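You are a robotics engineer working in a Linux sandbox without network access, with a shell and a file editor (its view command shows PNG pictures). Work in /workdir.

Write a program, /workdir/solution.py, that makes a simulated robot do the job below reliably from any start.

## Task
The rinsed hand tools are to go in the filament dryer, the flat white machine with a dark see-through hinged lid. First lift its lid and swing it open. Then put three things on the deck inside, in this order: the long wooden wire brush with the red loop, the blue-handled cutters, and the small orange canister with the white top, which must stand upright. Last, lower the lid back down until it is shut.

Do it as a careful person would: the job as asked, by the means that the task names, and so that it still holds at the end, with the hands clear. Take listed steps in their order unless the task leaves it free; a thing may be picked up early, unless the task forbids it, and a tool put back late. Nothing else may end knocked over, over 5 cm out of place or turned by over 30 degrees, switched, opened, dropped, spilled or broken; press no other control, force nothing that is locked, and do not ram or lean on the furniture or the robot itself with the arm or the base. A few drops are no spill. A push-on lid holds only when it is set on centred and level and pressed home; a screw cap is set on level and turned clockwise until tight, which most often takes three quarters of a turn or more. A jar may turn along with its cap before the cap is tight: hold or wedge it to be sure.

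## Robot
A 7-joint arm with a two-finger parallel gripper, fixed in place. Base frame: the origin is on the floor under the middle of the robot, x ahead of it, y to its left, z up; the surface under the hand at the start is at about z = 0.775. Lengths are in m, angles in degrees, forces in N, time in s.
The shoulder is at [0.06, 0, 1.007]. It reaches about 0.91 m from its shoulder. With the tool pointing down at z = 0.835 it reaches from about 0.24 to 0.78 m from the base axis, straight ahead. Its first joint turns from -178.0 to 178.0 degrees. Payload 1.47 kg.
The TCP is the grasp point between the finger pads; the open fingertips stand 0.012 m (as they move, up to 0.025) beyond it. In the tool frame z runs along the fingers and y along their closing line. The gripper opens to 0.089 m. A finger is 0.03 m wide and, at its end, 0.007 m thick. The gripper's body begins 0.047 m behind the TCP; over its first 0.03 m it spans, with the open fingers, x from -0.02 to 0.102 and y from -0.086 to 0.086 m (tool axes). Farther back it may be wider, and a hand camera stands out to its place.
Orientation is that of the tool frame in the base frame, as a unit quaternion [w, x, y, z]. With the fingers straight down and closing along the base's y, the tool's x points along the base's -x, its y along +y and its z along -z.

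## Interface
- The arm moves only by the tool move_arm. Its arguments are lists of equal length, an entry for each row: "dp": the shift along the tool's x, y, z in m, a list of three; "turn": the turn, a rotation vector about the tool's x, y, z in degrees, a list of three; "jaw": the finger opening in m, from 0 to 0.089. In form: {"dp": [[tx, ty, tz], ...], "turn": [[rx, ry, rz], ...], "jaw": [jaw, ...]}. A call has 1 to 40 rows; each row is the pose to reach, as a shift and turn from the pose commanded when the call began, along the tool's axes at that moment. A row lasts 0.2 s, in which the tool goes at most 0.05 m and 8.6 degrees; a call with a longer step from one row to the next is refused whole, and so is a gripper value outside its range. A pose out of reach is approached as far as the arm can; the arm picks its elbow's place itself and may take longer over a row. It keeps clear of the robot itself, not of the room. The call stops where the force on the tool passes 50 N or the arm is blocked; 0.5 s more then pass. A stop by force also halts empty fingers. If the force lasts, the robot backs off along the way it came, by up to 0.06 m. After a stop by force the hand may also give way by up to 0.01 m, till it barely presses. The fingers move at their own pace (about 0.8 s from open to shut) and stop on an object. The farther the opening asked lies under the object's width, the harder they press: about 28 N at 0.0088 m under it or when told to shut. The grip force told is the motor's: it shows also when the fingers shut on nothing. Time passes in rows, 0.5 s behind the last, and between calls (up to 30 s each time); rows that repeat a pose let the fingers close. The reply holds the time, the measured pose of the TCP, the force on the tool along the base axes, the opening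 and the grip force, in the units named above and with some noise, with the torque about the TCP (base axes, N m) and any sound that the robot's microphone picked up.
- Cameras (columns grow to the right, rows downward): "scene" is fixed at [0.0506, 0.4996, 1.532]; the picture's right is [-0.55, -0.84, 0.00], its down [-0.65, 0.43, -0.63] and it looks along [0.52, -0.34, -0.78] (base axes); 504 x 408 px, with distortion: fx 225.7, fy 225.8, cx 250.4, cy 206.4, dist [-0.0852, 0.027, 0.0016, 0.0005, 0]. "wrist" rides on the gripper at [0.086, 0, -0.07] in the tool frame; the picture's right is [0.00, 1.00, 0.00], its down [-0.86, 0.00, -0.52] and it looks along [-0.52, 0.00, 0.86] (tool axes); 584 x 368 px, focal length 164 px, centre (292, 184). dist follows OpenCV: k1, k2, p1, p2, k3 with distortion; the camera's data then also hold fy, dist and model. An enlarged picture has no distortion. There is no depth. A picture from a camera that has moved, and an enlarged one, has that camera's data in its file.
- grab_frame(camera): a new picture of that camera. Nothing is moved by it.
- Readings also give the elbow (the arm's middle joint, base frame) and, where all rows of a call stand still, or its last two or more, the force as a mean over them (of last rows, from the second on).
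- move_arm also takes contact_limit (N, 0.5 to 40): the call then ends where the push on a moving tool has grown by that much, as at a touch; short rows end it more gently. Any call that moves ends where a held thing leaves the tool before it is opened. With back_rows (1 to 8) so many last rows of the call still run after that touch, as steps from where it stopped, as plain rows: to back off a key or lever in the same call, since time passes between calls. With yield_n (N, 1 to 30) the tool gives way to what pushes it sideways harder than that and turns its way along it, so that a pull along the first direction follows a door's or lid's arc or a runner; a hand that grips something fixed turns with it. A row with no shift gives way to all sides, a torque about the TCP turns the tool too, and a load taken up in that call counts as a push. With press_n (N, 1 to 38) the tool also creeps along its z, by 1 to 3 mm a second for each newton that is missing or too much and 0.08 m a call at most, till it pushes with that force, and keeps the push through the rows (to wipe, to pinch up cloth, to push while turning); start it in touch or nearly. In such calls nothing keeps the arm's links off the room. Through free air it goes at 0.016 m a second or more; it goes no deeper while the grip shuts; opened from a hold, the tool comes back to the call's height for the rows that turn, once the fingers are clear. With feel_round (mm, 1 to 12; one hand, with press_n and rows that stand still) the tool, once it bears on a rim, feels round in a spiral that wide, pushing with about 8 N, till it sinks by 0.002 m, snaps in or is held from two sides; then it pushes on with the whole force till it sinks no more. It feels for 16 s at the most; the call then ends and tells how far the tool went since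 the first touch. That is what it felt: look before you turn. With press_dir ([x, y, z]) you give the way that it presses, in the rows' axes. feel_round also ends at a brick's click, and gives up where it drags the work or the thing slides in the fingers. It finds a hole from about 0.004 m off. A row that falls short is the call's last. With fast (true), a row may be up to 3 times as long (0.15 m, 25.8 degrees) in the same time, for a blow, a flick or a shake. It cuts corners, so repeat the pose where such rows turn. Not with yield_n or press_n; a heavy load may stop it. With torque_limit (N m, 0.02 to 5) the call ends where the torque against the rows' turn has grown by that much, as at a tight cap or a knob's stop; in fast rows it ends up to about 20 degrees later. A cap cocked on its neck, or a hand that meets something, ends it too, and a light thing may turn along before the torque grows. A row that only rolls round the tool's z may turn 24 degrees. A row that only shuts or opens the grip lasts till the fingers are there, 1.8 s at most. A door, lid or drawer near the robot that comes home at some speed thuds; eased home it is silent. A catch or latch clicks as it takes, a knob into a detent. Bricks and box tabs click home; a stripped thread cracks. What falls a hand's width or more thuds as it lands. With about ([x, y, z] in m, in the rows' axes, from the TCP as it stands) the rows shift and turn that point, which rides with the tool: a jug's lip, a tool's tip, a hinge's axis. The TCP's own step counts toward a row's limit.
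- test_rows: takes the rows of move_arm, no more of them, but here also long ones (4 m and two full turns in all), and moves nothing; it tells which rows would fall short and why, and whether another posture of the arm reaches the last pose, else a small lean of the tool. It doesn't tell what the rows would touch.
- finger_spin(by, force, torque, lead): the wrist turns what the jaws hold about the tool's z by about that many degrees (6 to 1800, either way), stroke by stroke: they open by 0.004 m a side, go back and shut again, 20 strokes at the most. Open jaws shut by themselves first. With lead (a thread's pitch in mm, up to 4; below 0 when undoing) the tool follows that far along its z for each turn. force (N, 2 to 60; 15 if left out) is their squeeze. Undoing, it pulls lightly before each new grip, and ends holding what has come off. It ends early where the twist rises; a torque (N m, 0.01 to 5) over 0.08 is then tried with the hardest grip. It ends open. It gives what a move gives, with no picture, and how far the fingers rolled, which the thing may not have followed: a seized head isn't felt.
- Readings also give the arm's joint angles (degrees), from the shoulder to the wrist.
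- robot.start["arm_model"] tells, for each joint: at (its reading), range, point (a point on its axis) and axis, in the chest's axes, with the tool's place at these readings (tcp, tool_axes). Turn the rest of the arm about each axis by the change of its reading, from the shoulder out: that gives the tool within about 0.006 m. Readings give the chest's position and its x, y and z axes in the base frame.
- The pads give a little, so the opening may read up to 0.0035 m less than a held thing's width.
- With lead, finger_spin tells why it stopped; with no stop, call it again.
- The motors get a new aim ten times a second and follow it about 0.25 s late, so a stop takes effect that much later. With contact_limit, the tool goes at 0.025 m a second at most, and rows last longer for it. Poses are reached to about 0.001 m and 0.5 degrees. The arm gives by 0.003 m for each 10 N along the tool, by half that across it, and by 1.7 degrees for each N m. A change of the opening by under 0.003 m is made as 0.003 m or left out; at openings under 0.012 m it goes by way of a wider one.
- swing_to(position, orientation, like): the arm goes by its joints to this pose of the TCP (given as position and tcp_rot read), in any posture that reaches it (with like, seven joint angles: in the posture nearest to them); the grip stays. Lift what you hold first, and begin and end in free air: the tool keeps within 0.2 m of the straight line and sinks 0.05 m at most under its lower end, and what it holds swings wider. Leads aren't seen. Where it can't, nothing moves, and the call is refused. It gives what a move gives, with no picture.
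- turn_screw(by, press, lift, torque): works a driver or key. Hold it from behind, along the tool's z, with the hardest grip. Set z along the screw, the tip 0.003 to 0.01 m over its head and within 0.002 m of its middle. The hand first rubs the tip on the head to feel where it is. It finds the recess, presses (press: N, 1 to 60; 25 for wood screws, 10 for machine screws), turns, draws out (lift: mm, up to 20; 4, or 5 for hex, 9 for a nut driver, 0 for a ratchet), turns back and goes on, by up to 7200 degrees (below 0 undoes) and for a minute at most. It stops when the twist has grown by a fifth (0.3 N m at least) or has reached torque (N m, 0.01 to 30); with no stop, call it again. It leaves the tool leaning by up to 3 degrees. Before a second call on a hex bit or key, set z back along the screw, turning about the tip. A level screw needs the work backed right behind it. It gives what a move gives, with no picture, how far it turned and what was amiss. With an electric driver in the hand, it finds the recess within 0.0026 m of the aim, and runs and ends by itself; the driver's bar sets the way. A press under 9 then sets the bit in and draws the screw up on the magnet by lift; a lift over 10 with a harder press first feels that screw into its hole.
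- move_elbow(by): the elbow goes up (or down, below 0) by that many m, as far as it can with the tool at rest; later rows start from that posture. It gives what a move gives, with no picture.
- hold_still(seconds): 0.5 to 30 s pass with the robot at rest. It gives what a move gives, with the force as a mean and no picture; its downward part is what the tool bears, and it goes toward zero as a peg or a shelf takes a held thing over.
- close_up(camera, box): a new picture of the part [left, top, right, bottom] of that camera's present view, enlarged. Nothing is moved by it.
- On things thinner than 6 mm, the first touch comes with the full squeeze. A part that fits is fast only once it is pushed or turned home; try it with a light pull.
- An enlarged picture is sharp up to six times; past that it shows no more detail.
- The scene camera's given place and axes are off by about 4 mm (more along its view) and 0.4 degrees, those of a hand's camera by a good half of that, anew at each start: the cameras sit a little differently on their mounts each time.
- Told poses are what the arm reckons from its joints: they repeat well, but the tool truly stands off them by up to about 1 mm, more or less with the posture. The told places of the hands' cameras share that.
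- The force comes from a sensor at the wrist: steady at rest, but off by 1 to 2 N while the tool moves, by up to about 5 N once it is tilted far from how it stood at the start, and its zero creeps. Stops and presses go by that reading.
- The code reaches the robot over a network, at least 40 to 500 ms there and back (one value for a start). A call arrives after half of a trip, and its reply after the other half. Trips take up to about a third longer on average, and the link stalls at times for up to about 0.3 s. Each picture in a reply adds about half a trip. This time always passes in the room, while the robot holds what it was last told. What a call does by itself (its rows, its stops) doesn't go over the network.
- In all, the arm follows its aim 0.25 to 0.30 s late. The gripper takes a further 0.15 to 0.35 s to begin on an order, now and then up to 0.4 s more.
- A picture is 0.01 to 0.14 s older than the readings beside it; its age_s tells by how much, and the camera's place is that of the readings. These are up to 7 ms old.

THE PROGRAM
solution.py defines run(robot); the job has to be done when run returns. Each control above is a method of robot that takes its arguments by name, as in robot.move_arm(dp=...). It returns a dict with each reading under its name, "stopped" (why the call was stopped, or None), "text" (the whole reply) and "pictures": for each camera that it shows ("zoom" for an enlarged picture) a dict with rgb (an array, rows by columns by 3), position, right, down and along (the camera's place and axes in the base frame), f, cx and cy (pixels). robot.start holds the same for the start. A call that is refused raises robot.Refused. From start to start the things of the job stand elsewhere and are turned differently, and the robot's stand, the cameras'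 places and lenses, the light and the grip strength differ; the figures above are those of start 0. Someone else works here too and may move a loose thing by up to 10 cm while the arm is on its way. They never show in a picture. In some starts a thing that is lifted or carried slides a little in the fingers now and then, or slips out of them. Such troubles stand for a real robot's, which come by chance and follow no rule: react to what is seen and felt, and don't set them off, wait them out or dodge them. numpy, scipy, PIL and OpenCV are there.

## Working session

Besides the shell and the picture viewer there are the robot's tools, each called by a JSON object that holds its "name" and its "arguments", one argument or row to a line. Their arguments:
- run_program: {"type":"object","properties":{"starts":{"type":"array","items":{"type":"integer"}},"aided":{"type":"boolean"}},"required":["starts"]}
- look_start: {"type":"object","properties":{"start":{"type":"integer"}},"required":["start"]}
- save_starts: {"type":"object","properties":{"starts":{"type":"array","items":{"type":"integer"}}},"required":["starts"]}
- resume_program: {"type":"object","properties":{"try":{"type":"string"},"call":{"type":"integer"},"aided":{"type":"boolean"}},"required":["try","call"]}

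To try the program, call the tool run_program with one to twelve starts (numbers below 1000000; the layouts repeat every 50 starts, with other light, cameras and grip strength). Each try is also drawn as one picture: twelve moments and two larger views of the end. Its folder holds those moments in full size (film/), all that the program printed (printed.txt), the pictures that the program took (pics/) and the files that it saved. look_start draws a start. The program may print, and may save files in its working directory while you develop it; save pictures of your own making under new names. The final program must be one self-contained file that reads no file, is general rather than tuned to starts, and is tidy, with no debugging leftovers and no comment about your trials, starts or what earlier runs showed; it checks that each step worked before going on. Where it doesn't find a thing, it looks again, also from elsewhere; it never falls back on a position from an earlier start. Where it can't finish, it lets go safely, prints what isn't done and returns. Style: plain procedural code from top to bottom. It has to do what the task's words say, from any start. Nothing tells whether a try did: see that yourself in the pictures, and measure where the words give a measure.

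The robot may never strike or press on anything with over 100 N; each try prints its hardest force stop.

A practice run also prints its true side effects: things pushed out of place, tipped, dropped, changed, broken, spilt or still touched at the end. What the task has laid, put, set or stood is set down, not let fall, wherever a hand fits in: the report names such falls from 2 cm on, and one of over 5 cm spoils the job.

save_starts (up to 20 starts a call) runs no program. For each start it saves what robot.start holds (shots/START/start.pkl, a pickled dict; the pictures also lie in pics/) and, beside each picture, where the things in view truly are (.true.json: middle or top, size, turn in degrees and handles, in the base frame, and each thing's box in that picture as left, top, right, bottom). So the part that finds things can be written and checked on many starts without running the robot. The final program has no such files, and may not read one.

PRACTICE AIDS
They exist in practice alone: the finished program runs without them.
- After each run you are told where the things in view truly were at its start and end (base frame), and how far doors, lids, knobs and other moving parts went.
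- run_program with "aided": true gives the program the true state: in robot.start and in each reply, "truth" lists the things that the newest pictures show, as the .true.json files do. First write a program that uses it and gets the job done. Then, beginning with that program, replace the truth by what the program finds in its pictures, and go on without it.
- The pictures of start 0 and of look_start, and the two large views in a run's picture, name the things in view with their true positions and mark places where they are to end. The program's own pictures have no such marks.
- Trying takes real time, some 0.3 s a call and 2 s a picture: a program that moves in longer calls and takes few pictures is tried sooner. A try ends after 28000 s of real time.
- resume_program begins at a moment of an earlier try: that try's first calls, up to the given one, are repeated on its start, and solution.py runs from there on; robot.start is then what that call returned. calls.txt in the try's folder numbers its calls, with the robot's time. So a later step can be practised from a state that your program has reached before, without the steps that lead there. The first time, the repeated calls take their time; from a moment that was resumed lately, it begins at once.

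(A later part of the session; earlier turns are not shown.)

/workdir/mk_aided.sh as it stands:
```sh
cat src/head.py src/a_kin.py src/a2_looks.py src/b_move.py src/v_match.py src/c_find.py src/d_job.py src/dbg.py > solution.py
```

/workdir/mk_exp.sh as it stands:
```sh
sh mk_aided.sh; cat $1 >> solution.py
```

```bash
cd /workdir && sed -n 1040,1570p final.py
```

```text
    take_stock(job, view, deck_middle(job), 0.3)
    return all(on_deck(thing) for thing in job.seen.values())


# ---------------------------------------------------------------- the lid

def handle_poses(job, angle, side, lean, pitch, follow):
    """Tool poses that hold the handle bar at a lid angle. The bar rolls between the pads, so the
    tool need follow only a part of the lid's turn."""
    R = job.dryer.R @ turn(Y, -(pitch + follow * angle)) @ hand_axes(90 * side, lean)
    return job.dryer.p + lid_axes(job.dryer, angle) @ HANDLE - 0.008 * R[..., 2], R


def reach_handle(job, goal):
    """Bring the open fingers over the handle in a way that lets the lid be swung to the goal."""
    *ways, swivel = grid((-1, 1), range(-30, 31, 10), (-8, 0, 8), (0, 0.15, 0.3), SWIVELS)
    angles = np.linspace(job.lid, goal, 7)
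    stages = [stage(*handle_poses(job, angle, *ways), room(job, angle), 0.03) for angle in angles]
    above = [stage(end.p - 0.06 * end.R[..., 2], end.R, end.solids) for end in (stages[0], stages[-1])]
    cost, first = rate(job, above[:1] + stages + above[1:], swivel)
    _, lean, pitch, follow = ways
    cost += effort(first - job.q) + 0.015 * np.abs(lean) + 0.02 * np.abs(pitch) + 0.5 * np.abs(follow - 0.15)
    way = travel_to_best(job, cost, first)
    return None if way is None else [choice[way] for choice in ways]


def force(job):
    return np.array(job.reply["wrist_force"])


def held_angle(job, give):
    p, R = measured(job)
    x, _, z = job.dryer.R.T @ (p + 0.008 * R[:, 2] - give - job.dryer.p)
    return np.degrees(np.arctan2(z, x) - np.arctan2(HANDLE[2], HANDLE[0]))


def swing_lid(job, goal):
    """Take the handle and swing the lid towards the goal angle, till it is there or resists."""
    way = reach_handle(job, goal)
    if way is None:
        return
    p, R = handle_poses(job, job.lid, *way)
    set_jaw(job, 0.028 if job.lid < 45 else JAW_OPEN)
    glide(job, [(p - 0.05 * R[:, 2], R)])
    rest, give = force(job), np.zeros(3)
    going = glide(job, [(p, R)], contact_limit=6)
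    if going and job.lid > LID_SUNK:
        job.lid = LID_SUNK
        going = glide(job, [handle_poses(job, job.lid, *way)], contact_limit=12)
    going = going and 0.006 < set_jaw(job, 0) < 0.018
    job.sunk = 2.0
    while going and job.lid != goal:
        onward = lid_axes(job.dryer, job.lid) @ np.cross(HANDLE, Y) / np.linalg.norm(HANDLE)
        strain = force(job) - rest
        give += 0.00015 * (strain - onward * (strain @ onward))
        left = goal - job.lid
        end = goal if abs(left) <= 3 else job.lid + np.sign(left) * min(15, abs(left) - 2)
        angles = np.linspace(job.lid, end, 8)[1:]
        poses = [(p + give, R) for p, R in (handle_poses(job, angle, *way) for angle in angles)]
        whole = glide(job, poses, contact_limit=11 if left > 0 else 6)
        job.lid = end if whole else held_angle(job, give)
        going = whole and job.reply["gripper_width"] > 0.006
    set_jaw(job, 0.03)
    glide(job, [(job.p - 0.06 * job.R[:, 2], job.R)], step=0.015)
    set_jaw(job, JAW_OPEN)


def open_lid(job):
    for _ in range(3):
        swing_lid(job, LID_OPEN)
        if job.lid > LID_SUNK + 5 and look_at_deck(job):
            return
        look_at_lid(job)
    raise Unfinished("the lid would not open")


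def shut_lid(job):
    """Ease the lid home, and tell whether it came all the way down."""
    job.lid = LID_LEANING
    for _ in range(3):
        swing_lid(job, -LID_SHUT)
        if job.lid < 10:
            break
        look_at_lid(job)
        if job.lid == 0:
            break
    return job.lid < LID_SHUT


# ---------------------------------------------------------------- room on the deck

def wall_gap(job, shape, p, R):
    """Gap between a thing and the lid's walls (their corners are rounded) once the lid is shut."""
    points = p[:, None] + shape.balls[:, :3] @ R.transpose(0, 2, 1)
    outside = np.abs((points - job.dryer.p) @ job.dryer.R - DECK)[..., :2] - (INSIDE - 0.025)
    beyond = np.linalg.norm(np.maximum(outside, 0), axis=-1) + np.minimum(outside.max(-1), 0) - 0.025
    return (-beyond - shape.balls[:, 3]).min(1)


def on_deck(thing):
    return thing.floor > BENCH + 0.03


def deck_rest(thing):
    """How a thing is to lie on the deck. The brush goes in as it lies, if it can't be turned over."""
    return thing.shape.rests[0] if thing.shape.rightings > 0 else thing.rest


def lies_well(job, thing):
    """Whether the thing is on the deck, the right way up, on nothing else and clear of the lid's walls."""
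    if thing is None or not on_deck(thing) or thing.rest is not deck_rest(thing):
        return False
    shape, p, R = thing.shape, thing.p[None], thing.R[None]
    earlier = takewhile(lambda other: other is not shape, job.shapes)
    beneath = [solid for other in earlier for solid in ball_solids(job.seen[other.name])]
    lies_flat = not thing.leans and tool_gap(beneath, p, R, shape.balls)[0] > -0.006
    return lies_flat and wall_gap(job, shape, p, R)[0] > 0.004


def count_laid(job):
    """Keep on the tally only the things that, from the first on, still lie well."""
    while not all(lies_well(job, job.seen.get(shape.name)) for shape in job.shapes[:job.laid]):
        job.laid -= 1


def deck_spots(job, thing):
    """Poses of the thing on the deck, with a cost for lying near the lid's walls or the others."""
    shape, rest = thing.shape, deck_rest(thing)
    offsets = np.arange(-0.07, 0.071, 0.01)
    x, y, yaw = grid(offsets, offsets, range(0, 360, 15))
    p = job.dryer.p + (DECK + np.column_stack([x, y, 0 * x + rest.height])) @ job.dryer.R.T
    R = job.dryer.R @ turn(UP, yaw) @ rest.axes
    cost = shortfall(wall_gap(job, shape, p, R), 0.012, 0.03) + 3 * np.hypot(x, y)
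    near = np.isfinite(cost)
    p, R, cost, kind = p[near], R[near], cost[near], (yaw + (x > 0.005) + 2 * (y > 0.005))[near]
    cost += shortfall(tool_gap(thing_solids(job, shape), p, R, shape.balls), 0.004, 0.025)
    good_kinds = np.unique(kind[cost < cost.min() + 0.9])
    best = [np.argmin(np.where(kind == one, cost, np.inf)) for one in good_kinds]
    return p[best], R[best], cost[best]


def bench_spots(job, thing, rest, count):
    """Poses on the bare bench, within easy reach and out of the way of the thing that is due, in which
    a thing can be put down for a while. The wrong way up, it is laid so that it can then be righted."""
    places = job.bench_map[from_base(job.bench_map - job.home) < 0.33]
    place, yaw = grid(range(len(places)), range(0, 360, 15))
    p, R = places[place.astype(int)] + rest.height * UP, turn(UP, yaw) @ rest.axes
    solids, balls = room(job) + thing_boxes(job, thing.shape), thing.shape.balls
    cost = 5 + 5 * np.abs(from_base(p) - 0.58) + shortfall(tool_gap(solids, p, R, balls), 0.015, 0.07)
    points = p[:, None] + balls[:, :3] @ R.transpose(0, 2, 1)
    cost += shortfall(-KDTree(job.bench_map[job.bare, :2]).query(points[..., :2])[0].max(1), -0.04, -0.022)
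    due = job.seen.get(job.shapes[job.laid].name)
    if due is not None and due.shape is not thing.shape:
        cost += 3 * shortfall(from_base(p - due.p), 0.1, 0.32)
    best = np.argsort(cost)[:1500]
    p, R, cost = p[best], R[best], cost[best]
    if rest.righting:
        laid = lying(thing.shape, rest, 0, 0, BENCH, 0)
        (hold_p,), (hold_R,) = hold_of(laid, *np.c_[[*rest.righting, 0]])
        taking = [stage(p + R @ hold_p + height * UP, R @ hold_R, solids, laid.jaw) for height in (0.075, 0)]
        costs = [rate(job, taking, np.full(len(p), swivel))[0] for swivel in SWIVELS[::2]]
        cost += np.minimum(np.min(costs, 0), 8)
    best = np.argsort(cost)[:count]
    return p[best], R[best], cost[best]


def rate_places(job, thing, hold_p, hold_R):
    """For each hold (the tool's pose in the thing's frame) the cheapest way to set the thing down, on the
    deck if it is due and the hold allows: its cost, the posture over the spot and the tool's pose there."""
    shape = thing.shape
    spots = [bench_spots(job, thing, thing.rest.onward or thing.rest, 48)]
    spots += [deck_spots(job, thing)] if shape is job.shapes[job.laid] else []
    spot_p, spot_R, spot_cost = map(np.concatenate, zip(*spots))
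    hold, spot, swivel = grid(range(len(hold_p)), range(len(spot_p)), (-40, 0, 40))
    hold, spot = hold.astype(int), spot.astype(int)
    p, R = spot_p[spot] + (spot_R[spot] @ hold_p[hold, :, None])[..., 0], spot_R[spot] @ hold_R[hold]
    solids = room(job) + thing_boxes(job, shape)
    jaw = shape.widths[1] + 0.01
    cost, first = rate(job, [stage(p + height * UP, R, solids, jaw) for height in (0.04, 0)], swivel)
    fit = np.isfinite(cost)
    cost[fit] += shortfall(tool_gap(thing_solids(job, shape), p[fit], R[fit], finger_balls(jaw)), 0, 0.012)
    cost += spot_cost[spot] + (2 * effort(first - job.q) if len(job.load) else 0)
    best = [ways[cost[ways].argmin()] for ways in np.split(np.arange(len(cost)), len(hold_p))]
    return [SimpleNamespace(cost=cost[k], q=first[k], p=p[k], spot=spot_p[spot[k]]) for k in best]


# ---------------------------------------------------------------- picking up and setting down

def grip_poses(thing, grip, flip, lean, roll):
    """Tool poses for grips on a thing, with the fingertips just clear of what it lies on."""
    grips = thing.rest.grips[grip.astype(int)]
    R = hand_axes(thing.yaw + grips[:, 3] + flip, lean, roll)
    tip = finger_tip(thing.shape.widths[0])
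    corners = np.array([(x, y * (thing.jaw / 2 + 0.005), tip) for x in (-0.0135, 0.0135) for y in (-1, 1)])
    lowest = (corners @ R.transpose(0, 2, 1))[..., 2].min(1)
    point = thing.p + grips[:, :3] @ thing.R.T
    back = np.maximum((thing.floor + 0.0003 - point[:, 2] - lowest) / -R[:, 2, 2], 0)
    return point - back[:, None] * R[..., 2], R


def hold_of(thing, grip, flip, lean, roll):
    """The tool's pose in the thing's frame once the pads have squared the thing up. A round thing's
    frame counts as turned with the hand, such that tipping the thing over keeps the hand above it."""
    grips = thing.rest.grips[grip.astype(int)]
    p, _ = grip_poses(thing, grip, flip, lean, roll)
    back = np.linalg.norm(thing.p + grips[:, :3] @ thing.R.T - p, axis=1, keepdims=True)
    twist = 180.0 * (lean > 15) if thing.rest.is_round else grips[:, 3] - grips[:, 4] + flip
    R = thing.R.T @ hand_axes(thing.yaw + twist, lean)
    return grips[:, :3] - back * R[..., 2], R


def draw_length(job, thing):
    """How far a thing has to be drawn back along its length to come out from under the spools."""
    balls = placed(thing.shape.balls, thing.p, thing.R)
    lengths = np.arange(0, 0.2, 0.005)
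    free = gap(job.spools, balls[:, :3] - lengths[:, None, None] * heading(thing.yaw), balls[:, 3])
    return 0.0 if free[0] > 0 or thing.leans else lengths[np.argmax(free > 0.02)]


def lift_poses(job, thing, p, R, pitch, swing):
    """Tool poses that lift the thing from its grip. One that lies under a spool is only drawn out and
    levelled again, its far end low, tilting by pitch and turning by swing to miss what lies behind it."""
    poses, length, along = [], draw_length(job, thing), heading(thing.yaw)
    if not length:
        return [(p + max(0.04, BENCH + 0.085 - thing.floor) * UP, R)]
    end = thing.p + along * thing.shape.balls[:, 0].max()
    for drawn, tilted in ((0.1, 0.4), (0.3, 0.65), (0.5, 0.8), (0.75, 0.9), (1, 1), (1, 0)):
        tilt = turn(UP, swing * drawn) @ turn(np.cross(UP, along), pitch * tilted)
        tilted_p = end + (tilt @ (p - end)[..., None])[..., 0]
        poses.append((tilted_p - drawn * length * along + 0.007 * UP, tilt @ R))
    return poses


def pick_ways(job, thing):
    """Ways (grip, flip, lean, roll, pitch, swing, swivel) to take a thing. One that has to be drawn
    out is taken by its near end."""
    grips, exits = range(len(thing.rest.grips)), ((0,), (0,))
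    if draw_length(job, thing):
        grips, exits = [thing.rest.grips[:, 0].argmin()], ((0, 12, 24), range(-45, 46, 15))
    return grid(grips, (0, 180), range(-30, 61, 10), thing.shape.rolls, *exits, SWIVELS)


def turns_over(thing, ways):
    """Which ways take the upturned brush so that it can be turned end over end."""
    upturned = thing.shape.name == "brush" and thing.rest is not deck_rest(thing) and not thing.leans
    return upturned and (ways[:3].T == thing.rest.righting).all(1)


def rate_picks(job, thing, ways):
    """Cost and first posture of each way to take the thing, counting in how it can then be put down."""
    shape = thing.shape
    grip, flip, lean, roll, pitch, swing, swivel = ways
    p, R = grip_poses(thing, grip, flip, lean, roll)
    others, solids = thing_solids(job, shape), room(job) + thing_boxes(job, shape)
    lifts = lift_poses(job, thing, p, R, pitch, swing)
    stages = [stage(p + 0.075 * UP, R, solids), stage(p, R, solids, thing.jaw)]
    cost, first = rate(job, stages + [stage(*pose, solids, shape.widths[1]) for pose in lifts], swivel)
    cost += thing.rest.grips[grip.astype(int), 5] + 0.015 * pitch + 0.008 * np.abs(swing)
    cost += shape.lean_cost * lean ** 2 + 0.005 * np.maximum(-lean, 0) + 0.006 * roll ** 2
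    fit = np.flatnonzero(np.isfinite(cost))
    near = others + job.spools + job.bottles + dryer_solids(job.dryer)[int(on_deck(thing)):]
    cost[fit] += 3 * shortfall(tool_gap(near, p[fit], R[fit], finger_balls(thing.jaw)), -0.001, 0.01)
    for failed in job.failed:
        cost += 1.5 * ((ways[:2].T == failed[:2]).all(1) & (np.abs(lean - failed[2]) < 15))
    if draw_length(job, thing):
        gaps = []
        for lift_p, lift_R in lifts:
            moved = lift_R[fit] @ R[fit].transpose(0, 2, 1)
            thing_p = lift_p[fit] + (moved @ (thing.p - p[fit])[..., None])[..., 0]
            gaps.append(np.minimum(tool_gap(others + job.bottles, thing_p, moved @ thing.R, shape.balls),
                                   tool_gap(others, lift_p[fit], lift_R[fit], finger_balls(thing.jaw))))
        cost[fit] += shortfall(np.min(gaps, 0), 0.002, 0.02) + shortfall(gaps[-1], 0.006, 0.04)
    elif len(fit):
        matters = np.array([[not thing.rest.is_round]] * 2 + [[True]])
        kinds, kind = np.unique(ways[:3, fit] * matters, axis=1, return_inverse=True)
        places = rate_places(job, thing, *hold_of(thing, *kinds, 0 * kinds[0]))
        kind, onward = kind.ravel(), np.array([place.cost for place in places])
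        onward = onward[kind] + effort(np.array([place.q for place in places])[kind] - first[fit])
        cost[fit] += np.where(turns_over(thing, ways[:, fit]), 0, onward)
    return cost, first


def holds(job, shape):
    return shape.widths[0] < job.reply["gripper_width"] < shape.widths[1]


def let_go(job):
    """Open the fingers a little, rise clear and open them wide."""
    set_jaw(job, max(job.jaw, min(JAW_OPEN, job.reply["gripper_width"] + 0.016)))
    job.load = np.zeros((0, 4))
    along_pads = UP - job.R[:, 1] * job.R[2, 1]
    glide(job, [(job.p + 0.035 * along_pads + height * UP, job.R) for height in (0, 0.035)], step=0.015)
    set_jaw(job, JAW_OPEN)


def approach(job, thing):
    """Bring the hand over the thing in the best way to take it, and look at it from there. Gives the
    thing as it shows now and the way, or None twice if it is gone or can't be taken so."""
    ways = pick_ways(job, thing)
    for thing.jaw in thing.shape.jaws:
        cost, first = rate_picks(job, thing, ways)
        best = travel_to_best(job, cost + effort(first - job.q), first)
        if best is not None:
            break
    job.failed.append(ways[:, cost.argmin() if best is None else best])
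    if best is None:
        del job.seen[thing.shape.name]
        return None, None
    now = sight(job, thing)
    if now is None or not same_place(now, thing):
        return None, None
    now.jaw, ways = thing.jaw, pick_ways(job, now)
    ways = ways[:, (ways[:4].T == job.failed[-1][:4]).all(1)]
    ways[-1] = job.q[2]
    cost = rate_picks(job, now, ways)[0] if ways.size else np.array([np.inf])
    return (now, ways[:, [cost.argmin()]]) if np.isfinite(cost.min()) else (None, None)


def drag_clear(job, thing):
    """Set the shut fingertips on a thing that they can't get round, and drag it away from what hems it in.
    Tells whether it could be reached."""
    solids, balls = room(job) + thing_boxes(job, thing.shape), thing.shape.balls
    shifts = turn(UP, range(0, 360, 15)) @ (0.045 * X)
    gaps = [tool_gap(solids, thing.p + share * shifts, thing.R[None], balls) for share in (0.3, 1)]
    shift = shifts[np.argmax(sum(gaps))]
    flip, lean, roll, swivel = grid((0, 180), range(-30, 31, 15), range(-30, 31, 10), SWIVELS)
    R = hand_axes(thing.yaw + flip, lean, roll)
    p = thing.p + thing.R @ thing.rest.grips[0, :3] - finger_tip(0) * R[..., 2]
    path = [stage(p + 0.09 * UP, R, solids), stage(p, R, solids, 0), stage(p + shift, R, solids, 0)]
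    cost, first = rate(job, path, swivel)
    cost += 4 * shortfall(tool_gap(solids, p, R, np.array([(0, 0, -0.005, 0.017)])), -0.012, 0.012)
    cost += effort(first - job.q) + 0.02 * np.abs(lean) + 0.03 * np.abs(roll)
    way = travel_to_best(job, cost, first)
    if way is None:
        return False
    del job.seen[thing.shape.name]
    set_jaw(job, 0.004)
    glide(job, [(p[way], R[way])], step=0.005, contact_limit=2.5)
    down = (-job.R[2]).tolist()
    glide(job, [(job.p + shift, job.R)], step=0.004, press_n=4, press_dir=down, contact_limit=15)
    glide(job, [(job.p + 0.08 * UP, job.R)])
    set_jaw(job, JAW_OPEN)
    return True


def pick_up(job, thing):
    """Grip the thing and lift it. Gives the hold, or None when it has to be taken afresh."""
    shape = thing.shape
    now, way = approach(job, thing)
    if now is None:
        return None
    p, R = grip_poses(now, *way[:4])
    lifts = [(to[0], axes[0]) for to, axes in lift_poses(job, now, p, R, *way[4:6])]
    del job.seen[shape.name]
    set_jaw(job, now.jaw)
    glide(job, [(p[0] + 0.055 * UP, R[0])])
    glide(job, [(p[0], R[0])], step=0.01, contact_limit=3)
    if np.linalg.norm(job.p - p[0]) < 0.005:
        set_jaw(job, 0)
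        if holds(job, shape):
            job.failed = []
        if holds(job, shape) and draw_length(job, now):
            glide(job, lifts, step=0.01, contact_limit=12)
            job.last_seen[shape.name] = job.p
        elif holds(job, shape) and glide(job, lifts, step=0.01) and holds(job, shape):
            hold_p, hold_R = hold_of(now, *way[:4])
            job.load = placed(shape.balls, -hold_R[0].T @ hold_p[0], hold_R[0].T)
            return SimpleNamespace(p=hold_p, R=hold_R, thing=now, way=way, q=job.q)
    put_down(job, shape, p[0][2])
    return None


def put_down(job, shape, height):
    """Lower a held thing till it bears, which should be with the TCP at that height, and let go.
    Tells whether it stayed in the hand all the way."""
    held = job.jaw == 0 and holds(job, shape)
    if held:
        glide(job, [(at_height(job.p, height - 0.015), job.R)], step=0.003, contact_limit=2.5)
        held = holds(job, shape)
    if not held:
        job.slipped.add(shape.name)
        job.last_seen[shape.name] = job.p
    let_go(job)
    return held


def turn_over(job, hold):
    """Turn the brush, held by its head, end over end: set it on its tail, slanting and the right way
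    up, and ease the head down to the bench while it swivels between the pads. Tells whether it went so."""
    shape = hold.thing.shape
    spot_p, spot_R, spot_cost = bench_spots(job, hold.thing, shape.rests[0], 200)
    spot, swivel = grid(range(len(spot_p)), SWIVELS)
    spot, tail = spot.astype(int), -0.1 * X
    head, solids = shape.rests[0].grips[hold.thing.rest.righting[0], :3], room(job) + thing_boxes(job)
    stages = []
    for slant, height in ((50, 0.04), (50, 0), (40, 0), (30, 0), (20, 0), (10, 0), (0, 0)):
        R = spot_R[spot] @ hand_axes(0, 5 - 1.5 * slant)
        p = spot_p[spot] + spot_R[spot] @ (tail + turn(Y, -slant) @ (head - tail)) + height * UP
        stages.append(stage(p - 0.018 * R[..., 2], R, solids, shape.jaws[0]))
    cost, first = rate(job, stages, swivel)
    way = travel_to_best(job, cost + spot_cost[spot] + effort(first - job.q), first)
    if way is None:
        return False
    glide(job, [(part.p[way], part.R[way]) for part in stages[1:]], step=0.006, contact_limit=10)
    put_down(job, shape, stages[-1].p[way, 2])
    job.last_seen[shape.name] = spot_p[spot[way]]
    return True


def carry(job, hold):
    """Bring the held thing over the spot where it is best set down. Gives the place, or None."""
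    for _ in range(3):
        place, = rate_places(job, hold.thing, hold.p, hold.R)
        if not (np.isfinite(place.cost) and travel(job, place.q) and holds(job, hold.thing.shape)):
            return None
        before, laid = dict(job.seen), job.laid
        glance_at_deck(job)
        count_laid(job)
        if job.laid < laid:
            return None
        if all(same_place(job.seen[name], before[name]) for name in before):
            return place
    return None


def in_the_way(job, thing):
    """The thing on the bench, if any, without which this one is much easier to take."""
    def cost_without(*others):
        cleared, gone = copy(job), [other.shape.name for other in others]
        cleared.seen = {name: kept for name, kept in job.seen.items() if name not in gone}
        return min(rate_picks(cleared, thing, pick_ways(job, thing))[0].min(), 20)

    near = [other for other in job.seen.values()
            if other is not thing and not on_deck(other) and np.linalg.norm(other.p - thing.p) < 0.3]
    if not near or not job.clearings or cost_without() < cost_without(*near) + 1:
        return None
    job.clearings -= 1
    return min(near, key=lambda other: cost_without(other) + np.linalg.norm(other.p - thing.p))


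def lay_next(job):
    """Try to bring the thing that is due to the deck, or do what has to be done first."""
    for shape in job.shapes[job.laid:]:
        if shape.name not in job.seen:
            search(job, shape)
    thing = job.seen[job.shapes[job.laid].name]
    if draw_length(job, thing) or len(job.failed) >= 2:
        thing = in_the_way(job, thing) or thing
    flat_on_bench = not (thing.rest.is_round or thing.leans or on_deck(thing) or draw_length(job, thing))
    if len(job.failed) >= 3 and flat_on_bench and drag_clear(job, thing):
        job.failed = []
        return
    shape, hold = thing.shape, pick_up(job, thing)
    if hold is None:
        return
    shape.rightings -= hold.thing.rest is not shape.rests[0]
    if turns_over(hold.thing, hold.way) and turn_over(job, hold):
        return
    place = carry(job, hold)
    if place is None:
        if holds(job, shape):
            travel(job, hold.q)
        put_down(job, shape, hold.thing.p[2])
        return
    job.last_seen[shape.name] = place.spot
    arrived = put_down(job, shape, place.p[2])
    if over_dryer(job, place.spot):
        job.laid += arrived
        job.sunk += 3
        look_at_deck(job)
        count_laid(job)


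def load_deck(job):
    """Lay the things in their order. When one has to be laid again, the later ones follow it."""
    count_laid(job)
    for _ in range(24):
        if job.laid == len(job.shapes):
            return
        lay_next(job)
    raise Unfinished(f"the {job.shapes[job.laid].name} could not be brought to the deck")


# ---------------------------------------------------------------- the job

def begin(robot):
    """All that is known of the robot and the room, as it stands at the start."""
    x, y, z = robot.start["pictures"]["scene"]["position"]
    bench_map = patch(np.arange(-0.3, 0.91, 0.03), np.arange(-0.9, 0.91, 0.03), BENCH)
    job = SimpleNamespace(
        robot=robot, arm=load_arm(robot.start),
        camera_offset=np.zeros(3),      # of the wrist camera from its told place, in its own axes
        jaw=JAW_OPEN,                   # the opening asked
        load=np.zeros((0, 4)),          # balls of the held thing in the tool frame
        stand=[cylinder(*POLE, 0, 0.03, 2), cylinder(x, y, z - 0.04, 0.05, 0.4)], spools=[], bottles=[],
        dryer=None, lid=0.0, sunk=0.0,  # the dryer's frame, its lid's angle and how far that may have sunk
        bench_map=bench_map, bare=np.zeros(len(bench_map), bool),
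        home=None,                      # the part of the bench where the things were found
        shapes=(brush_shape(), cutters_shape(), canister_shape()),
        seen={}, last_seen={},          # by name: how each thing lies now, and where to seek it first
        slipped=set(),                  # names of the things that have slipped from the hand
        failed=[],                      # ways to take a thing that were tried since the last good grip
        clearings=4,                    # how often a thing may still be moved out of another's way
        laid=0)                         # how many things lie on the deck in their order
    note(job, robot.start)
    return job


def give_up(job, reason):
    """Lower whatever is still held till it bears, let go, and say what isn't done."""
    if job.jaw == 0:
        glide(job, [(at_height(job.p, BENCH), job.R)], step=0.005, contact_limit=2.5)
        let_go(job)
    left = [f"{shape.name} not laid" for shape in job.shapes[job.laid:]]
    left += ["lid not shut"] if job.lid > LID_SHUT else []
    print(f"Not done ({reason}):", ", ".join(left) or "the end could not be checked")


def run(robot):
    job = begin(robot)
    try:
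        survey(job)
        for _ in range(3):
            open_lid(job)
            load_deck(job)
            if shut_lid(job) and all_inside(job):
                print("Done: the three things are in the dryer and its lid is shut.")
                return
        give_up(job, "the lid would not shut on the three things")
    except (Unfinished, robot.Refused) as reason:
        give_up(job, reason)
```

```bash
cd /workdir && cat x4.py && sh mk_exp.sh x4.py && python3 -c "import ast;ast.parse(open('solution.py').read())" && wc -l solution.py
```

```text
plain_carry = carry
def carry(job, hold):
    name = hold.thing.shape.name
    done = job.__dict__.setdefault('stunts', set())
    if name in done: return plain_carry(job, hold)
    done.add(name)
    rng = np.random.default_rng(int(1e6 * abs(job.robot.start['pictures']['scene']['position'][0])) + len(done))
    at = job.dryer.p + job.dryer.R @ (rng.uniform(.12, .22), rng.uniform(.1, .2), .055)
    want = rng.uniform(0, 360); flip = name == 'brush' and rng.random() < .6
    yaw, sign, up, sw = grid(range(0, 360, 15), (-1, 1), (0, .02, .04, .06), (-60, -30, 0, 30))
    Rt = turn(UP, yaw) @ turn(X, (105 if flip else 0) * sign)
    p, R = at + up[:, None] * UP + Rt @ hold.p[0], Rt @ hold.R[0]
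    cost, first = rate(job, [stage(p, R, room(job) + thing_boxes(job), .02)], sw)
    cost += 20 * up + np.abs(wrap(yaw - want)) / 20
    debug('stunt', name, flip, travel_to_best(job, cost, first))
    set_jaw(job, .075); job.robot.hold_still(seconds=2); set_jaw(job, 0)
    return None
1674 solution.py
```

{"name": "run_program", "arguments": {
  "starts": [113,71,132],
  "aided": true
}}

```text
start 113: the program ran to its end; ended at 534 s after 264 calls; force stops 0; side effects: cutters tipped; picture: runs/031_start113/film.png
truly, at the start (base frame, m): filament dryer lid middle [0.47, -0.19, 0.888], turned to -0.0 degrees (shut 0.0, open 100.0); brass brush middle [0.673, 0.294, 0.788], turned 0.0 degrees; flush cutters middle [0.452, 0.052, 0.78], turned 12.0 degrees; spent desiccant canister middle [0.819, 0.135, 0.801], turned -62.0 degrees; filament dryer plug middle [0.29, -0.09, 0.83], turned -6.0 degrees
truly, at the end (base frame, m): filament dryer lid middle [0.469, -0.19, 0.888], turned to -0.0 degrees (shut 0.0, open 100.0); filament dryer middle [0.484, -0.19, 0.808], turned 90.0 degrees; filament dryer heat dial middle [0.623, -0.225, 0.824], turned to 0.0 degrees (shut 0.0, open 120.0); filament dryer power switch middle [0.63, -0.284, 0.822], turned to -0.0 degrees (shut 0.0, open 44.0); filament dryer plug middle [0.29, -0.09, 0.83], turned -6.0 degrees; untrimmed phone stand middle [0.72, -0.27, 0.815], turned 90.0 degrees; filament dryer cord middle [0.29, -0.237, 0.79]; empty spool middle [0.4, -0.484, 0.836], turned 10.0 degrees
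truly, parts that move: filament dryer lid turns from 0 (shut) to 100 (open) degrees: -0 at the start, -0 to 89.4 on the way, -0 at the end; flush cutters handle turns from 0 (shut) to 19 (open) degrees: -0 at the start, -0 to -0 on the way, -0 at the end; filament dryer heat dial turns from 0 (shut) to 120 (open) degrees: 0 at the start, 0 to 0 on the way, 0 at the end; filament dryer power switch turns from 0 (shut) to 44 (open) degrees: -0 at the start, -0 to -0 on the way, -0 at the end; winder take up turntable turns from 0 (shut) to 360 (open) degrees: -0 at the start, -0 to -0 on the way, -0 at the end; spool winder crank turns from 0 (shut) to 360 (open) degrees: -0 at the start, -0 to -0 on the way, -0 at the end; filament dryer start button slides from 0 (shut) to 4 (open) mm: -0 at the start, -0 to -0 on the way, -0 at the end
Done: the three things are in the dryer and its lid is shut.

start 71: the program ran to its end; ended at 448 s after 228 calls; force stops 0; side effects: none; picture: runs/031_start71/film.png
truly, at the start (base frame, m): filament dryer lid middle [0.502, 0.233, 0.888], turned to -0.0 degrees (shut 0.0, open 100.0); brass brush middle [0.304, 0.719, 0.788], turned 45.0 degrees; flush cutters middle [0.414, 0.458, 0.78], turned -100.0 degrees; spent desiccant canister middle [0.56, 0.66, 0.801], turned 29.0 degrees; isopropyl bottle cap middle [0.128, 0.428, 0.928], turned 136.0 degrees
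truly, at the end (base frame, m): filament dryer lid middle [0.502, 0.233, 0.888], turned to -0.0 degrees (shut 0.0, open 100.0); brass brush middle [0.512, 0.235, 0.837], turned 88.0 degrees; flush cutters middle [0.481, 0.194, 0.832], turned 62.0 degrees; spent desiccant canister middle [0.511, 0.285, 0.852], turned 0.0 degrees; filament dryer middle [0.512, 0.244, 0.808], turned 135.0 degrees; filament dryer heat dial middle [0.635, 0.316, 0.824], turned to 0.0 degrees (shut 0.0, open 120.0); flush cutters handle middle [0.472, 0.141, 0.832], turned to -0.0 degrees (shut 0.0, open 19.0); filament dryer power switch middle [0.682, 0.279, 0.822], turned to -0.0 degrees (shut 0.0, open 44.0); filament dryer plug middle [0.304, 0.177, 0.83], turned 39.0 degrees; untrimmed phone stand middle [0.735, 0.353, 0.815], turned 135.0 degrees; filament dryer cord middle [0.408, 0.073, 0.79]; isopropyl bottle cap middle [0.128, 0.428, 0.928], turned 136.0 degrees
truly, parts that move: filament dryer lid turns from 0 (shut) to 100 (open) degrees: -0 at the start, -0 to 89.4 on the way, -0 at the end; filament dryer heat dial turns from 0 (shut) to 120 (open) degrees: 0 at the start, 0 to 0 on the way, 0 at the end; winder take up turntable turns from 0 (shut) to 360 (open) degrees: -0 at the start, -0 to -0 on the way, -0 at the end; spool winder crank turns from 0 (shut) to 360 (open) degrees: -0 at the start, -0 to -0 on the way, -0 at the end; filament dryer power switch turns from 0 (shut) to 44 (open) degrees: -0 at the start, -0 to -0 on the way, -0 at the end; flush cutters handle turns from 0 (shut) to 19 (open) degrees: -0 at the start, -0 to -0 on the way, -0 at the end; filament dryer start button slides from 0 (shut) to 4 (open) mm: -0 at the start, -0 to -0 on the way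, -0 at the end
Done: the three things are in the dryer and its lid is shut.

start 132: the program ran to its end; ended at 467 s after 195 calls; force stops 0; side effects: spent desiccant was dropped, not set down; cutters was dropped, not set down; flush cutters was let fall 5 cm into its place; spent desiccant canister was let fall 7 cm into its place; picture: runs/031_start132/film.png
truly, at the start (base frame, m): filament dryer lid middle [0.466, 0.268, 0.888], turned to -0.0 degrees (shut 0.0, open 100.0); brass brush middle [0.269, 0.755, 0.788], turned 45.0 degrees; flush cutters middle [0.364, 0.529, 0.78], turned -152.0 degrees; spent desiccant canister middle [0.376, 0.644, 0.801], turned -152.0 degrees; isopropyl bottle cap middle [0.093, 0.463, 0.928], turned 136.0 degrees
truly, at the end (base frame, m): filament dryer lid middle [0.332, 0.135, 0.971], turned to 89.1 degrees (shut 0.0, open 100.0); brass brush middle [0.47, 0.252, 0.84], turned -2.0 degrees; filament dryer deck top [0.464, 0.267, 0.829], turned 135.0 degrees; flush cutters middle [0.398, 0.441, 0.831], turned 34.0 degrees; spent desiccant canister middle [0.358, 0.433, 0.801], turned 87.0 degrees; spool winder crank middle [0.836, 0.058, 0.894], turned to -0.0 degrees (shut 0.0, open 360.0); empty spool middle [0.625, 0.011, 0.836], turned 55.0 degrees; purple filament spool middle [0.806, 0.233, 0.808], turned 45.0 degrees; filament dryer power switch middle [0.647, 0.316, 0.821], turned to -0.0 degrees (shut 0.0, open 44.0); winder take up turntable middle [0.625, 0.011, 0.8], turned to -0.0 degrees (shut 0.0, open 360.0); filament dryer heat dial middle [0.601, 0.352, 0.823], turned to 0.0 degrees (shut 0.0, open 120.0); stringy test tower middle [0.891, 0.0, 0.814], turned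 135.0 degrees; cordless heat gun middle [0.985, 0.104, 0.878], turned -135.0 degrees; untrimmed phone stand middle [0.7, 0.389, 0.815], turned 135.0 degrees; filament dryer middle [0.478, 0.28, 0.81], turned 135.0 degrees; winder supply turntable middle [0.789, -0.153, 0.8], turned to 0.0 degrees (shut 0.0, open 360.0)
truly, parts that move: filament dryer lid turns from 0 (shut) to 100 (open) degrees: -0 at the start, -0 to 89.4 on the way, 89.1 at the end; filament dryer heat dial turns from 0 (shut) to 120 (open) degrees: 0 at the start, 0 to 0 on the way, 0 at the end; winder take up turntable turns from 0 (shut) to 360 (open) degrees: -0 at the start, -0 to -0 on the way, -0 at the end; spool winder crank turns from 0 (shut) to 360 (open) degrees: -0 at the start, -0 to -0 on the way, -0 at the end; filament dryer power switch turns from 0 (shut) to 44 (open) degrees: -0 at the start, -0 to -0 on the way, -0 at the end; flush cutters handle turns from 0 (shut) to 19 (open) degrees: -0 at the start, -0 to -0 on the way, -0 at the end; filament dryer start button slides from 0 (shut) to 4 (open) mm: -0 at the start, -0 to -0 on the way, -0 at the end; winder supply turntable turns from 0 (shut) to 360 (open) degrees: 0 at the start, 0 to 0 on the way, 0 at the end
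Not done (the canister could not be found): cutters not laid, canister not laid, lid not shut
```

```bash
cd /workdir && sh lg.sh 031; tail -40 runs/031_start132/log.txt | cut -c1-200
```

```text
== runs/031_start113 Done: the three things are in the dryer and its lid is shut.
| H | bru 2,0,10,0,0,0,0 c4.0 w25 drawn23 low1 | bru 0,0,20,0,0,0,0 c0.4 w16 stunt brush False 246 | bru 0,0,-10,0,0,0,0 c6.0 w16 low16 | bru 3,180,60,5,0,0,-80 c4.0 w28 turn over ((0.18044487349920887), (5.012 241.2 #109 turned [ 0.0003 -0.0004  0.00 low6 | bru 0,0,20,0,0,0,0 c0.2 w16 low0 off1 wall32 | cut 3,180,30,0,0,0,0 c1.6 FAILED#147 z0.8142 force | cut 3,180,-10,0,0,0,0 c1.4 w12 stunt cutters False 466 | cut 0,180,-10,0,0,0,0 c1.6 w12 low-1 off1 wall20 | can 13,0,-30,0,0,0,-20 c1.0 w44 stunt canister False 706 | can 4,0,-30,0,0,0,0 c0.8 w44 low-1 off2 wall54 | H lid1.0 lid-0.3
== runs/031_start132 Not done (the canister could not be found): cutters not laid
| H | can 7,0,20,0,0,0,-20 c5.7 w44 stunt canister False 322 | cut 3,0,10,0,0,0,0 c5.5 w12 stunt cutters False 274 (cut 0.87 tilt1 ERR 12mm 1deg) | bru 2,0,20,-5,0,0,-60 c4.5 w26 drawn24 low0 | bru 0,0,30,-5,0,0,-40 c0.9 w16 stunt brush True 45 | bru 3,0,0,-5,0,0,-60 c5.1 (bru 0.67 tilt27 ERR 21mm 11deg) | bru 3,180,10,10,0,0,-60 c7.3 | bru 3,180,0,5,0,0,-80 c5.6 w29 low-3 (cut 0.89 tilt1 ERR 43mm -0deg) off13 wall30 | cut 4,180,50,-5,0,0,-40 c5.8 | cut 0,180,20,0,0,0,0 c5.2 (cut 0.76 tilt1 ERR 36mm -2deg) | can 8,180,20,0,0,0,0 c6.1 FAILED#167 z0.8538 force (cut 0.92 tilt1 ERR 12mm -1deg) (cut 0.95 tilt1 ERR 11mm -1deg) (cut 0.88 tilt1 ERR 33mm 0deg)
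== runs/031_start71 Done: the three things are in the dryer and its lid is shut.
| H | bru 2,180,-10,5,0,0,-40 c4.4 w25 drawn STOP FAILED#41 z0.8152 left (bru 0.74 tilt10 ERR 10mm -0deg) | bru 0,180,-20,5,0,0,-40 c6.3 | bru 2,180,0,5,0,0,-40 c4.3 w24 drawn21 low0 | bru 0,0,30,0,0,0,-40 c0.8 w16 stunt brush False 2 | bru 0,0,30,0,0,0,0 c0.4 w15 low21 off11 wall27 | cut 0,180,-10,0,0,0,0 c1.3 w11 stunt cutters False 498 | cut 3,180,-30,0,0,0,0 c2.7 w11 low4 off2 wall24 | can 2,0,40,0,0,0,-60 c1.3 w44 stunt canister False 402 | can 8,180,20,0,0,0,0 c0.4 w44 low-2 off1 wall43 | H lid1.0 lid0.7
   brush 0.96 rest 0 at [ 0.1231 -0.0112  0.011 ] yaw 89 | true [ 0.1213 -0.0109  0.008 ] tilt 1 ERR 2mm 1deg
   cutters none | true [0.1861 0.1748 0.004 ] tilt 1
   canister none | true [ 0.1727  0.1934 -0.026 ] tilt 0
shot 33 overview #184
obstacle 0.1 [ 0.3496 -0.2648 -0.052 ] 1.0
   brush none | true [ 0.1213 -0.0109  0.008 ] tilt 1
   cutters none | true [0.1861 0.1748 0.004 ] tilt 1
   canister none | true [ 0.1727  0.1934 -0.026 ] tilt 0
shot 34 zoom #185
   brush none | true [ 0.1213 -0.0109  0.008 ] tilt 1
   cutters none | true [0.1861 0.1748 0.004 ] tilt 1
   canister none | true [ 0.1727  0.1934 -0.026 ] tilt 0
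shot 35 overview #187
   brush none | true [ 0.1213 -0.0109  0.008 ] tilt 1
   cutters none | true [0.1861 0.1748 0.004 ] tilt 1
   canister none | true [ 0.1727  0.1934 -0.026 ] tilt 0
shot 36 zoom #188
   brush none | true [ 0.1213 -0.0109  0.008 ] tilt 1
   cutters none | true [0.1861 0.1748 0.004 ] tilt 1
   canister none | true [ 0.1727  0.1934 -0.026 ] tilt 0
shot 37 overview #190
obstacle 0.1 [ 0.0414  0.7538 -0.052 ] 1.0
obstacle 0.1 [ 0.0401  0.9536 -0.052 ] 0.97
   brush none | true [ 0.1213 -0.0109  0.008 ] tilt 1
   cutters none | true [0.1861 0.1748 0.004 ] tilt 1
   canister none | true [ 0.1727  0.1934 -0.026 ] tilt 0
shot 38 zoom #191
   brush none | true [ 0.1213 -0.0109  0.008 ] tilt 1
   cutters none | true [0.1861 0.1748 0.004 ] tilt 1
   canister none | true [ 0.1727  0.1934 -0.026 ] tilt 0
shot 39 overview #195
obstacle 0.1 [ 0.3522 -0.2652 -0.052 ] 1.0
obstacle 0.1 [ 0.049  -0.2932 -0.052 ] 0.94
   brush 0.77 rest 0 at [ 0.1219 -0.0132  0.011 ] yaw 89 | true [ 0.1213 -0.0109  0.008 ] tilt 1 ERR 2mm 1deg
   cutters none | true [0.1861 0.1748 0.004 ] tilt 1
   canister none | true [ 0.1727  0.1934 -0.026 ] tilt 0
shot 40 zoom #196
   brush none | true [ 0.1213 -0.0109  0.008 ] tilt 1
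   cutters none | true [0.1861 0.1748 0.004 ] tilt 1
   canister none | true [ 0.1727  0.1934 -0.026 ] tilt 0
```

View /workdir/runs/031_start132/film.png

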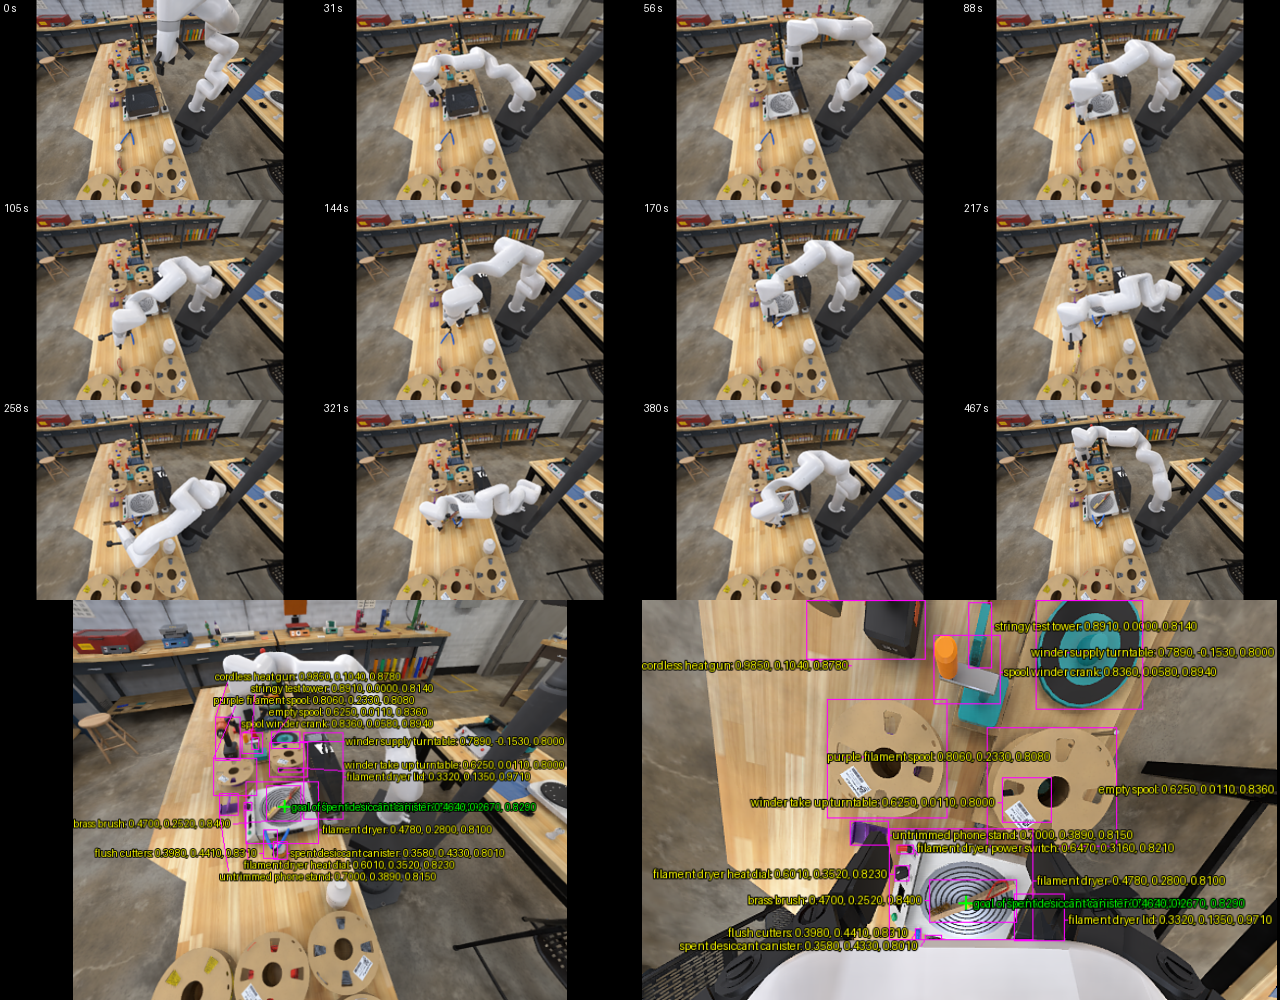

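```bash
cd /workdir && grep -nE "cutters [01]|stunt|^pick|shot" runs/031_start113/log.txt | cut -c1-170 | sed -n 1,90p; ls runs/031_start113/pics | head -80
```

```text
2:shot 1 view_shut_dryer #3
13:shot 2 view_shut_dryer #5
19:shot 3 overview #8
22:   cutters 0.99 rest 0 at [ 0.0982  0.239  -0.047 ] yaw 102 | true [ 0.1002  0.2371 -0.047 ] tilt 0 ERR 3mm 0deg
24:shot 4 overview #10
30:   cutters 0.94 rest 0 at [ 0.0987  0.237  -0.047 ] yaw 102 | true [ 0.1002  0.2371 -0.047 ] tilt 0 ERR 1mm -0deg
42:shot 5 look_at_deck #29
48:pick brush [ 2.  0. 10.  0.  0.  0.  0.] [ 18.4723  39.0119   0.      77.6438  10.8774  60.5163 -76.1629] 0.046 4.02
49:shot 6 sight #32
57:shot 7 overview #43
60:   cutters 0.61 rest 0 at [ 0.0987  0.237  -0.047 ] yaw 102 | true [ 0.0999  0.2368 -0.047 ] tilt 0 ERR 1mm 0deg
62:pick brush [ 0.  0. 20.  0.  0.  0.  0.] [ 11.3684  33.0646   0.      89.4655  23.3997  50.9604 -78.2272] 0.046 0.3770277767619145
63:shot 8 sight #45
77:stunt brush False 246
78:shot 9 overview #66
80:   cutters 0.99 rest 0 at [ 0.098   0.2382 -0.047 ] yaw 102 | true [ 0.0999  0.2368 -0.047 ] tilt 0 ERR 2mm 0deg
82:pick brush [  0.   0. -10.   0.   0.   0.   0.] [  3.9724  13.254    0.     114.8435  -8.9151  58.7209 -44.6438] 0.046 6.04459805518633
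83:shot 10 sight #68
98:shot 11 glance_at_deck #82
101:shot 12 overview #88
106:   cutters 0.99 rest 0 at [ 0.0972  0.2352 -0.047 ] yaw 102 | true [ 0.0999  0.2368 -0.047 ] tilt 0 ERR 3mm 0deg
109:pick brush [  3. 180.  60.   5.   0.   0. -80.] [  22.2021   78.735   -80.       62.2774  104.507   141.3262 -140.1466] 0.046 4.03682872891746
110:shot 13 sight #93
129:shot 14 overview #119
131:   cutters 0.99 rest 0 at [ 0.0971  0.2365 -0.047 ] yaw 102 | true [ 0.0999  0.2368 -0.047 ] tilt 0 ERR 3mm -0deg
133:pick brush [ 0.  0. 20.  0.  0.  0.  0.] [ 22.0136  13.1092   0.     117.7876 -26.4864  49.4342  99.6368] 0.046 0.21566552541521916
134:shot 15 sight #121
150:shot 16 glance_at_deck #135
152:shot 17 look_at_deck #141
159:pick cutters [  3. 180.  30.   0.   0.   0.   0.] [ 18.7971 -10.4659   0.     148.2447 -45.5441  41.6813 106.3616] 0.038 1.5803089714895222
160:shot 18 sight #144
161:   cutters 1.00 rest 0 at [ 0.0982  0.2383 -0.047 ] yaw 102 | true [ 0.1004  0.238  -0.047 ] tilt 0 ERR 2mm 0deg
165:shot 19 overview #153
167:   cutters 0.99 rest 0 at [ 0.101   0.2739 -0.047 ] yaw 135 | true [ 0.1045  0.2755 -0.047 ] tilt 0 ERR 4mm 0deg
170:pick cutters [  3. 180. -10.   0.   0.   0.   0.] [ 10.831    2.9835   0.     127.7627   5.8772  58.0759  26.5215] 0.038 1.37851992507755
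171:shot 20 sight #155
172:   cutters 1.00 rest 0 at [ 0.1026  0.2751 -0.047 ] yaw 136 | true [ 0.1045  0.2755 -0.047 ] tilt 0 ERR 2mm 1deg
186:stunt cutters False 466
187:shot 21 overview #176
189:   cutters 0.99 rest 0 at [ 0.0531  0.2341 -0.047 ] yaw -100 | true [ 0.0543  0.2338 -0.047 ] tilt 180 ERR 1mm -179deg
191:pick cutters [  0. 180. -10.   0.   0.   0.   0.] [ 11.9982  -7.707    0.     140.0896  -8.1495  55.339  -37.104 ] 0.038 1.5716140430971428
192:shot 22 sight #180
193:   cutters 1.00 rest 0 at [ 0.0527  0.2341 -0.047 ] yaw -101 | true [ 0.0543  0.2338 -0.047 ] tilt 180 ERR 2mm -180deg
207:shot 23 glance_at_deck #194
210:shot 24 look_at_deck #200
214:   cutters 0.98 rest 0 at [ 0.1494 -0.0618  0.008 ] yaw -150 | true [ 0.151  -0.0637  0.006 ] tilt 179 ERR 2mm -180deg
217:pick canister [ 13.   0. -30.   0.   0.   0. -20.] [  25.9096   52.4658  -20.       65.8974   -5.1259   40.0511 -136.0491] 0.08 1.0180609943747523
218:shot 25 sight #203
232:stunt canister False 706
234:shot 26 overview #224
236:   cutters 0.67 rest 0 at [ 0.1492 -0.06    0.008 ] yaw -151 | true [ 0.151  -0.0637  0.006 ] tilt 179 ERR 4mm 179deg
238:pick canister [  4.   0. -30.   0.   0.   0.   0.] [  9.1018  16.8919   0.     110.5586 -18.7586  77.4335 -30.7194] 0.08 0.7735511248679291
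239:shot 27 sight #226
254:shot 28 glance_at_deck #240
259:shot 29 look_at_deck #246
263:   cutters 1.00 rest 0 at [ 0.1497 -0.0624  0.008 ] yaw -150 | true [ 0.1509 -0.0629  0.006 ] tilt 179 ERR 1mm -180deg
275:shot 30 view_shut_dryer #265
000_scene.json
000_scene.png
000_wrist.json
000_wrist.png
002_wrist.json
002_wrist.png
005_wrist.json
005_wrist.png
008_wrist.json
008_wrist.png
011_wrist.json
011_wrist.png
037_wrist.json
037_wrist.png
041_wrist.json
041_wrist.png
056_wrist.json
056_wrist.png
059_wrist.json
059_wrist.png
084_wrist.json
084_wrist.png
087_wrist.json
087_wrist.png
103_wrist.json
103_wrist.png
110_wrist.json
110_wrist.png
116_wrist.json
116_wrist.png
146_wrist.json
146_wrist.png
148_wrist.json
148_wrist.png
163_wrist.json
163_wrist.png
170_wrist.json
170_wrist.png
174_wrist.json
174_wrist.png
183_wrist.json
183_wrist.png
186_wrist.json
186_wrist.png
208_wrist.json
208_wrist.png
213_wrist.json
213_wrist.png
228_wrist.json
228_wrist.png
234_wrist.json
234_wrist.png
238_wrist.json
238_wrist.png
260_wrist.json
260_wrist.png
263_wrist.json
263_wrist.png
277_wrist.json
277_wrist.png
284_wrist.json
284_wrist.png
305_wrist.json
305_wrist.png
```

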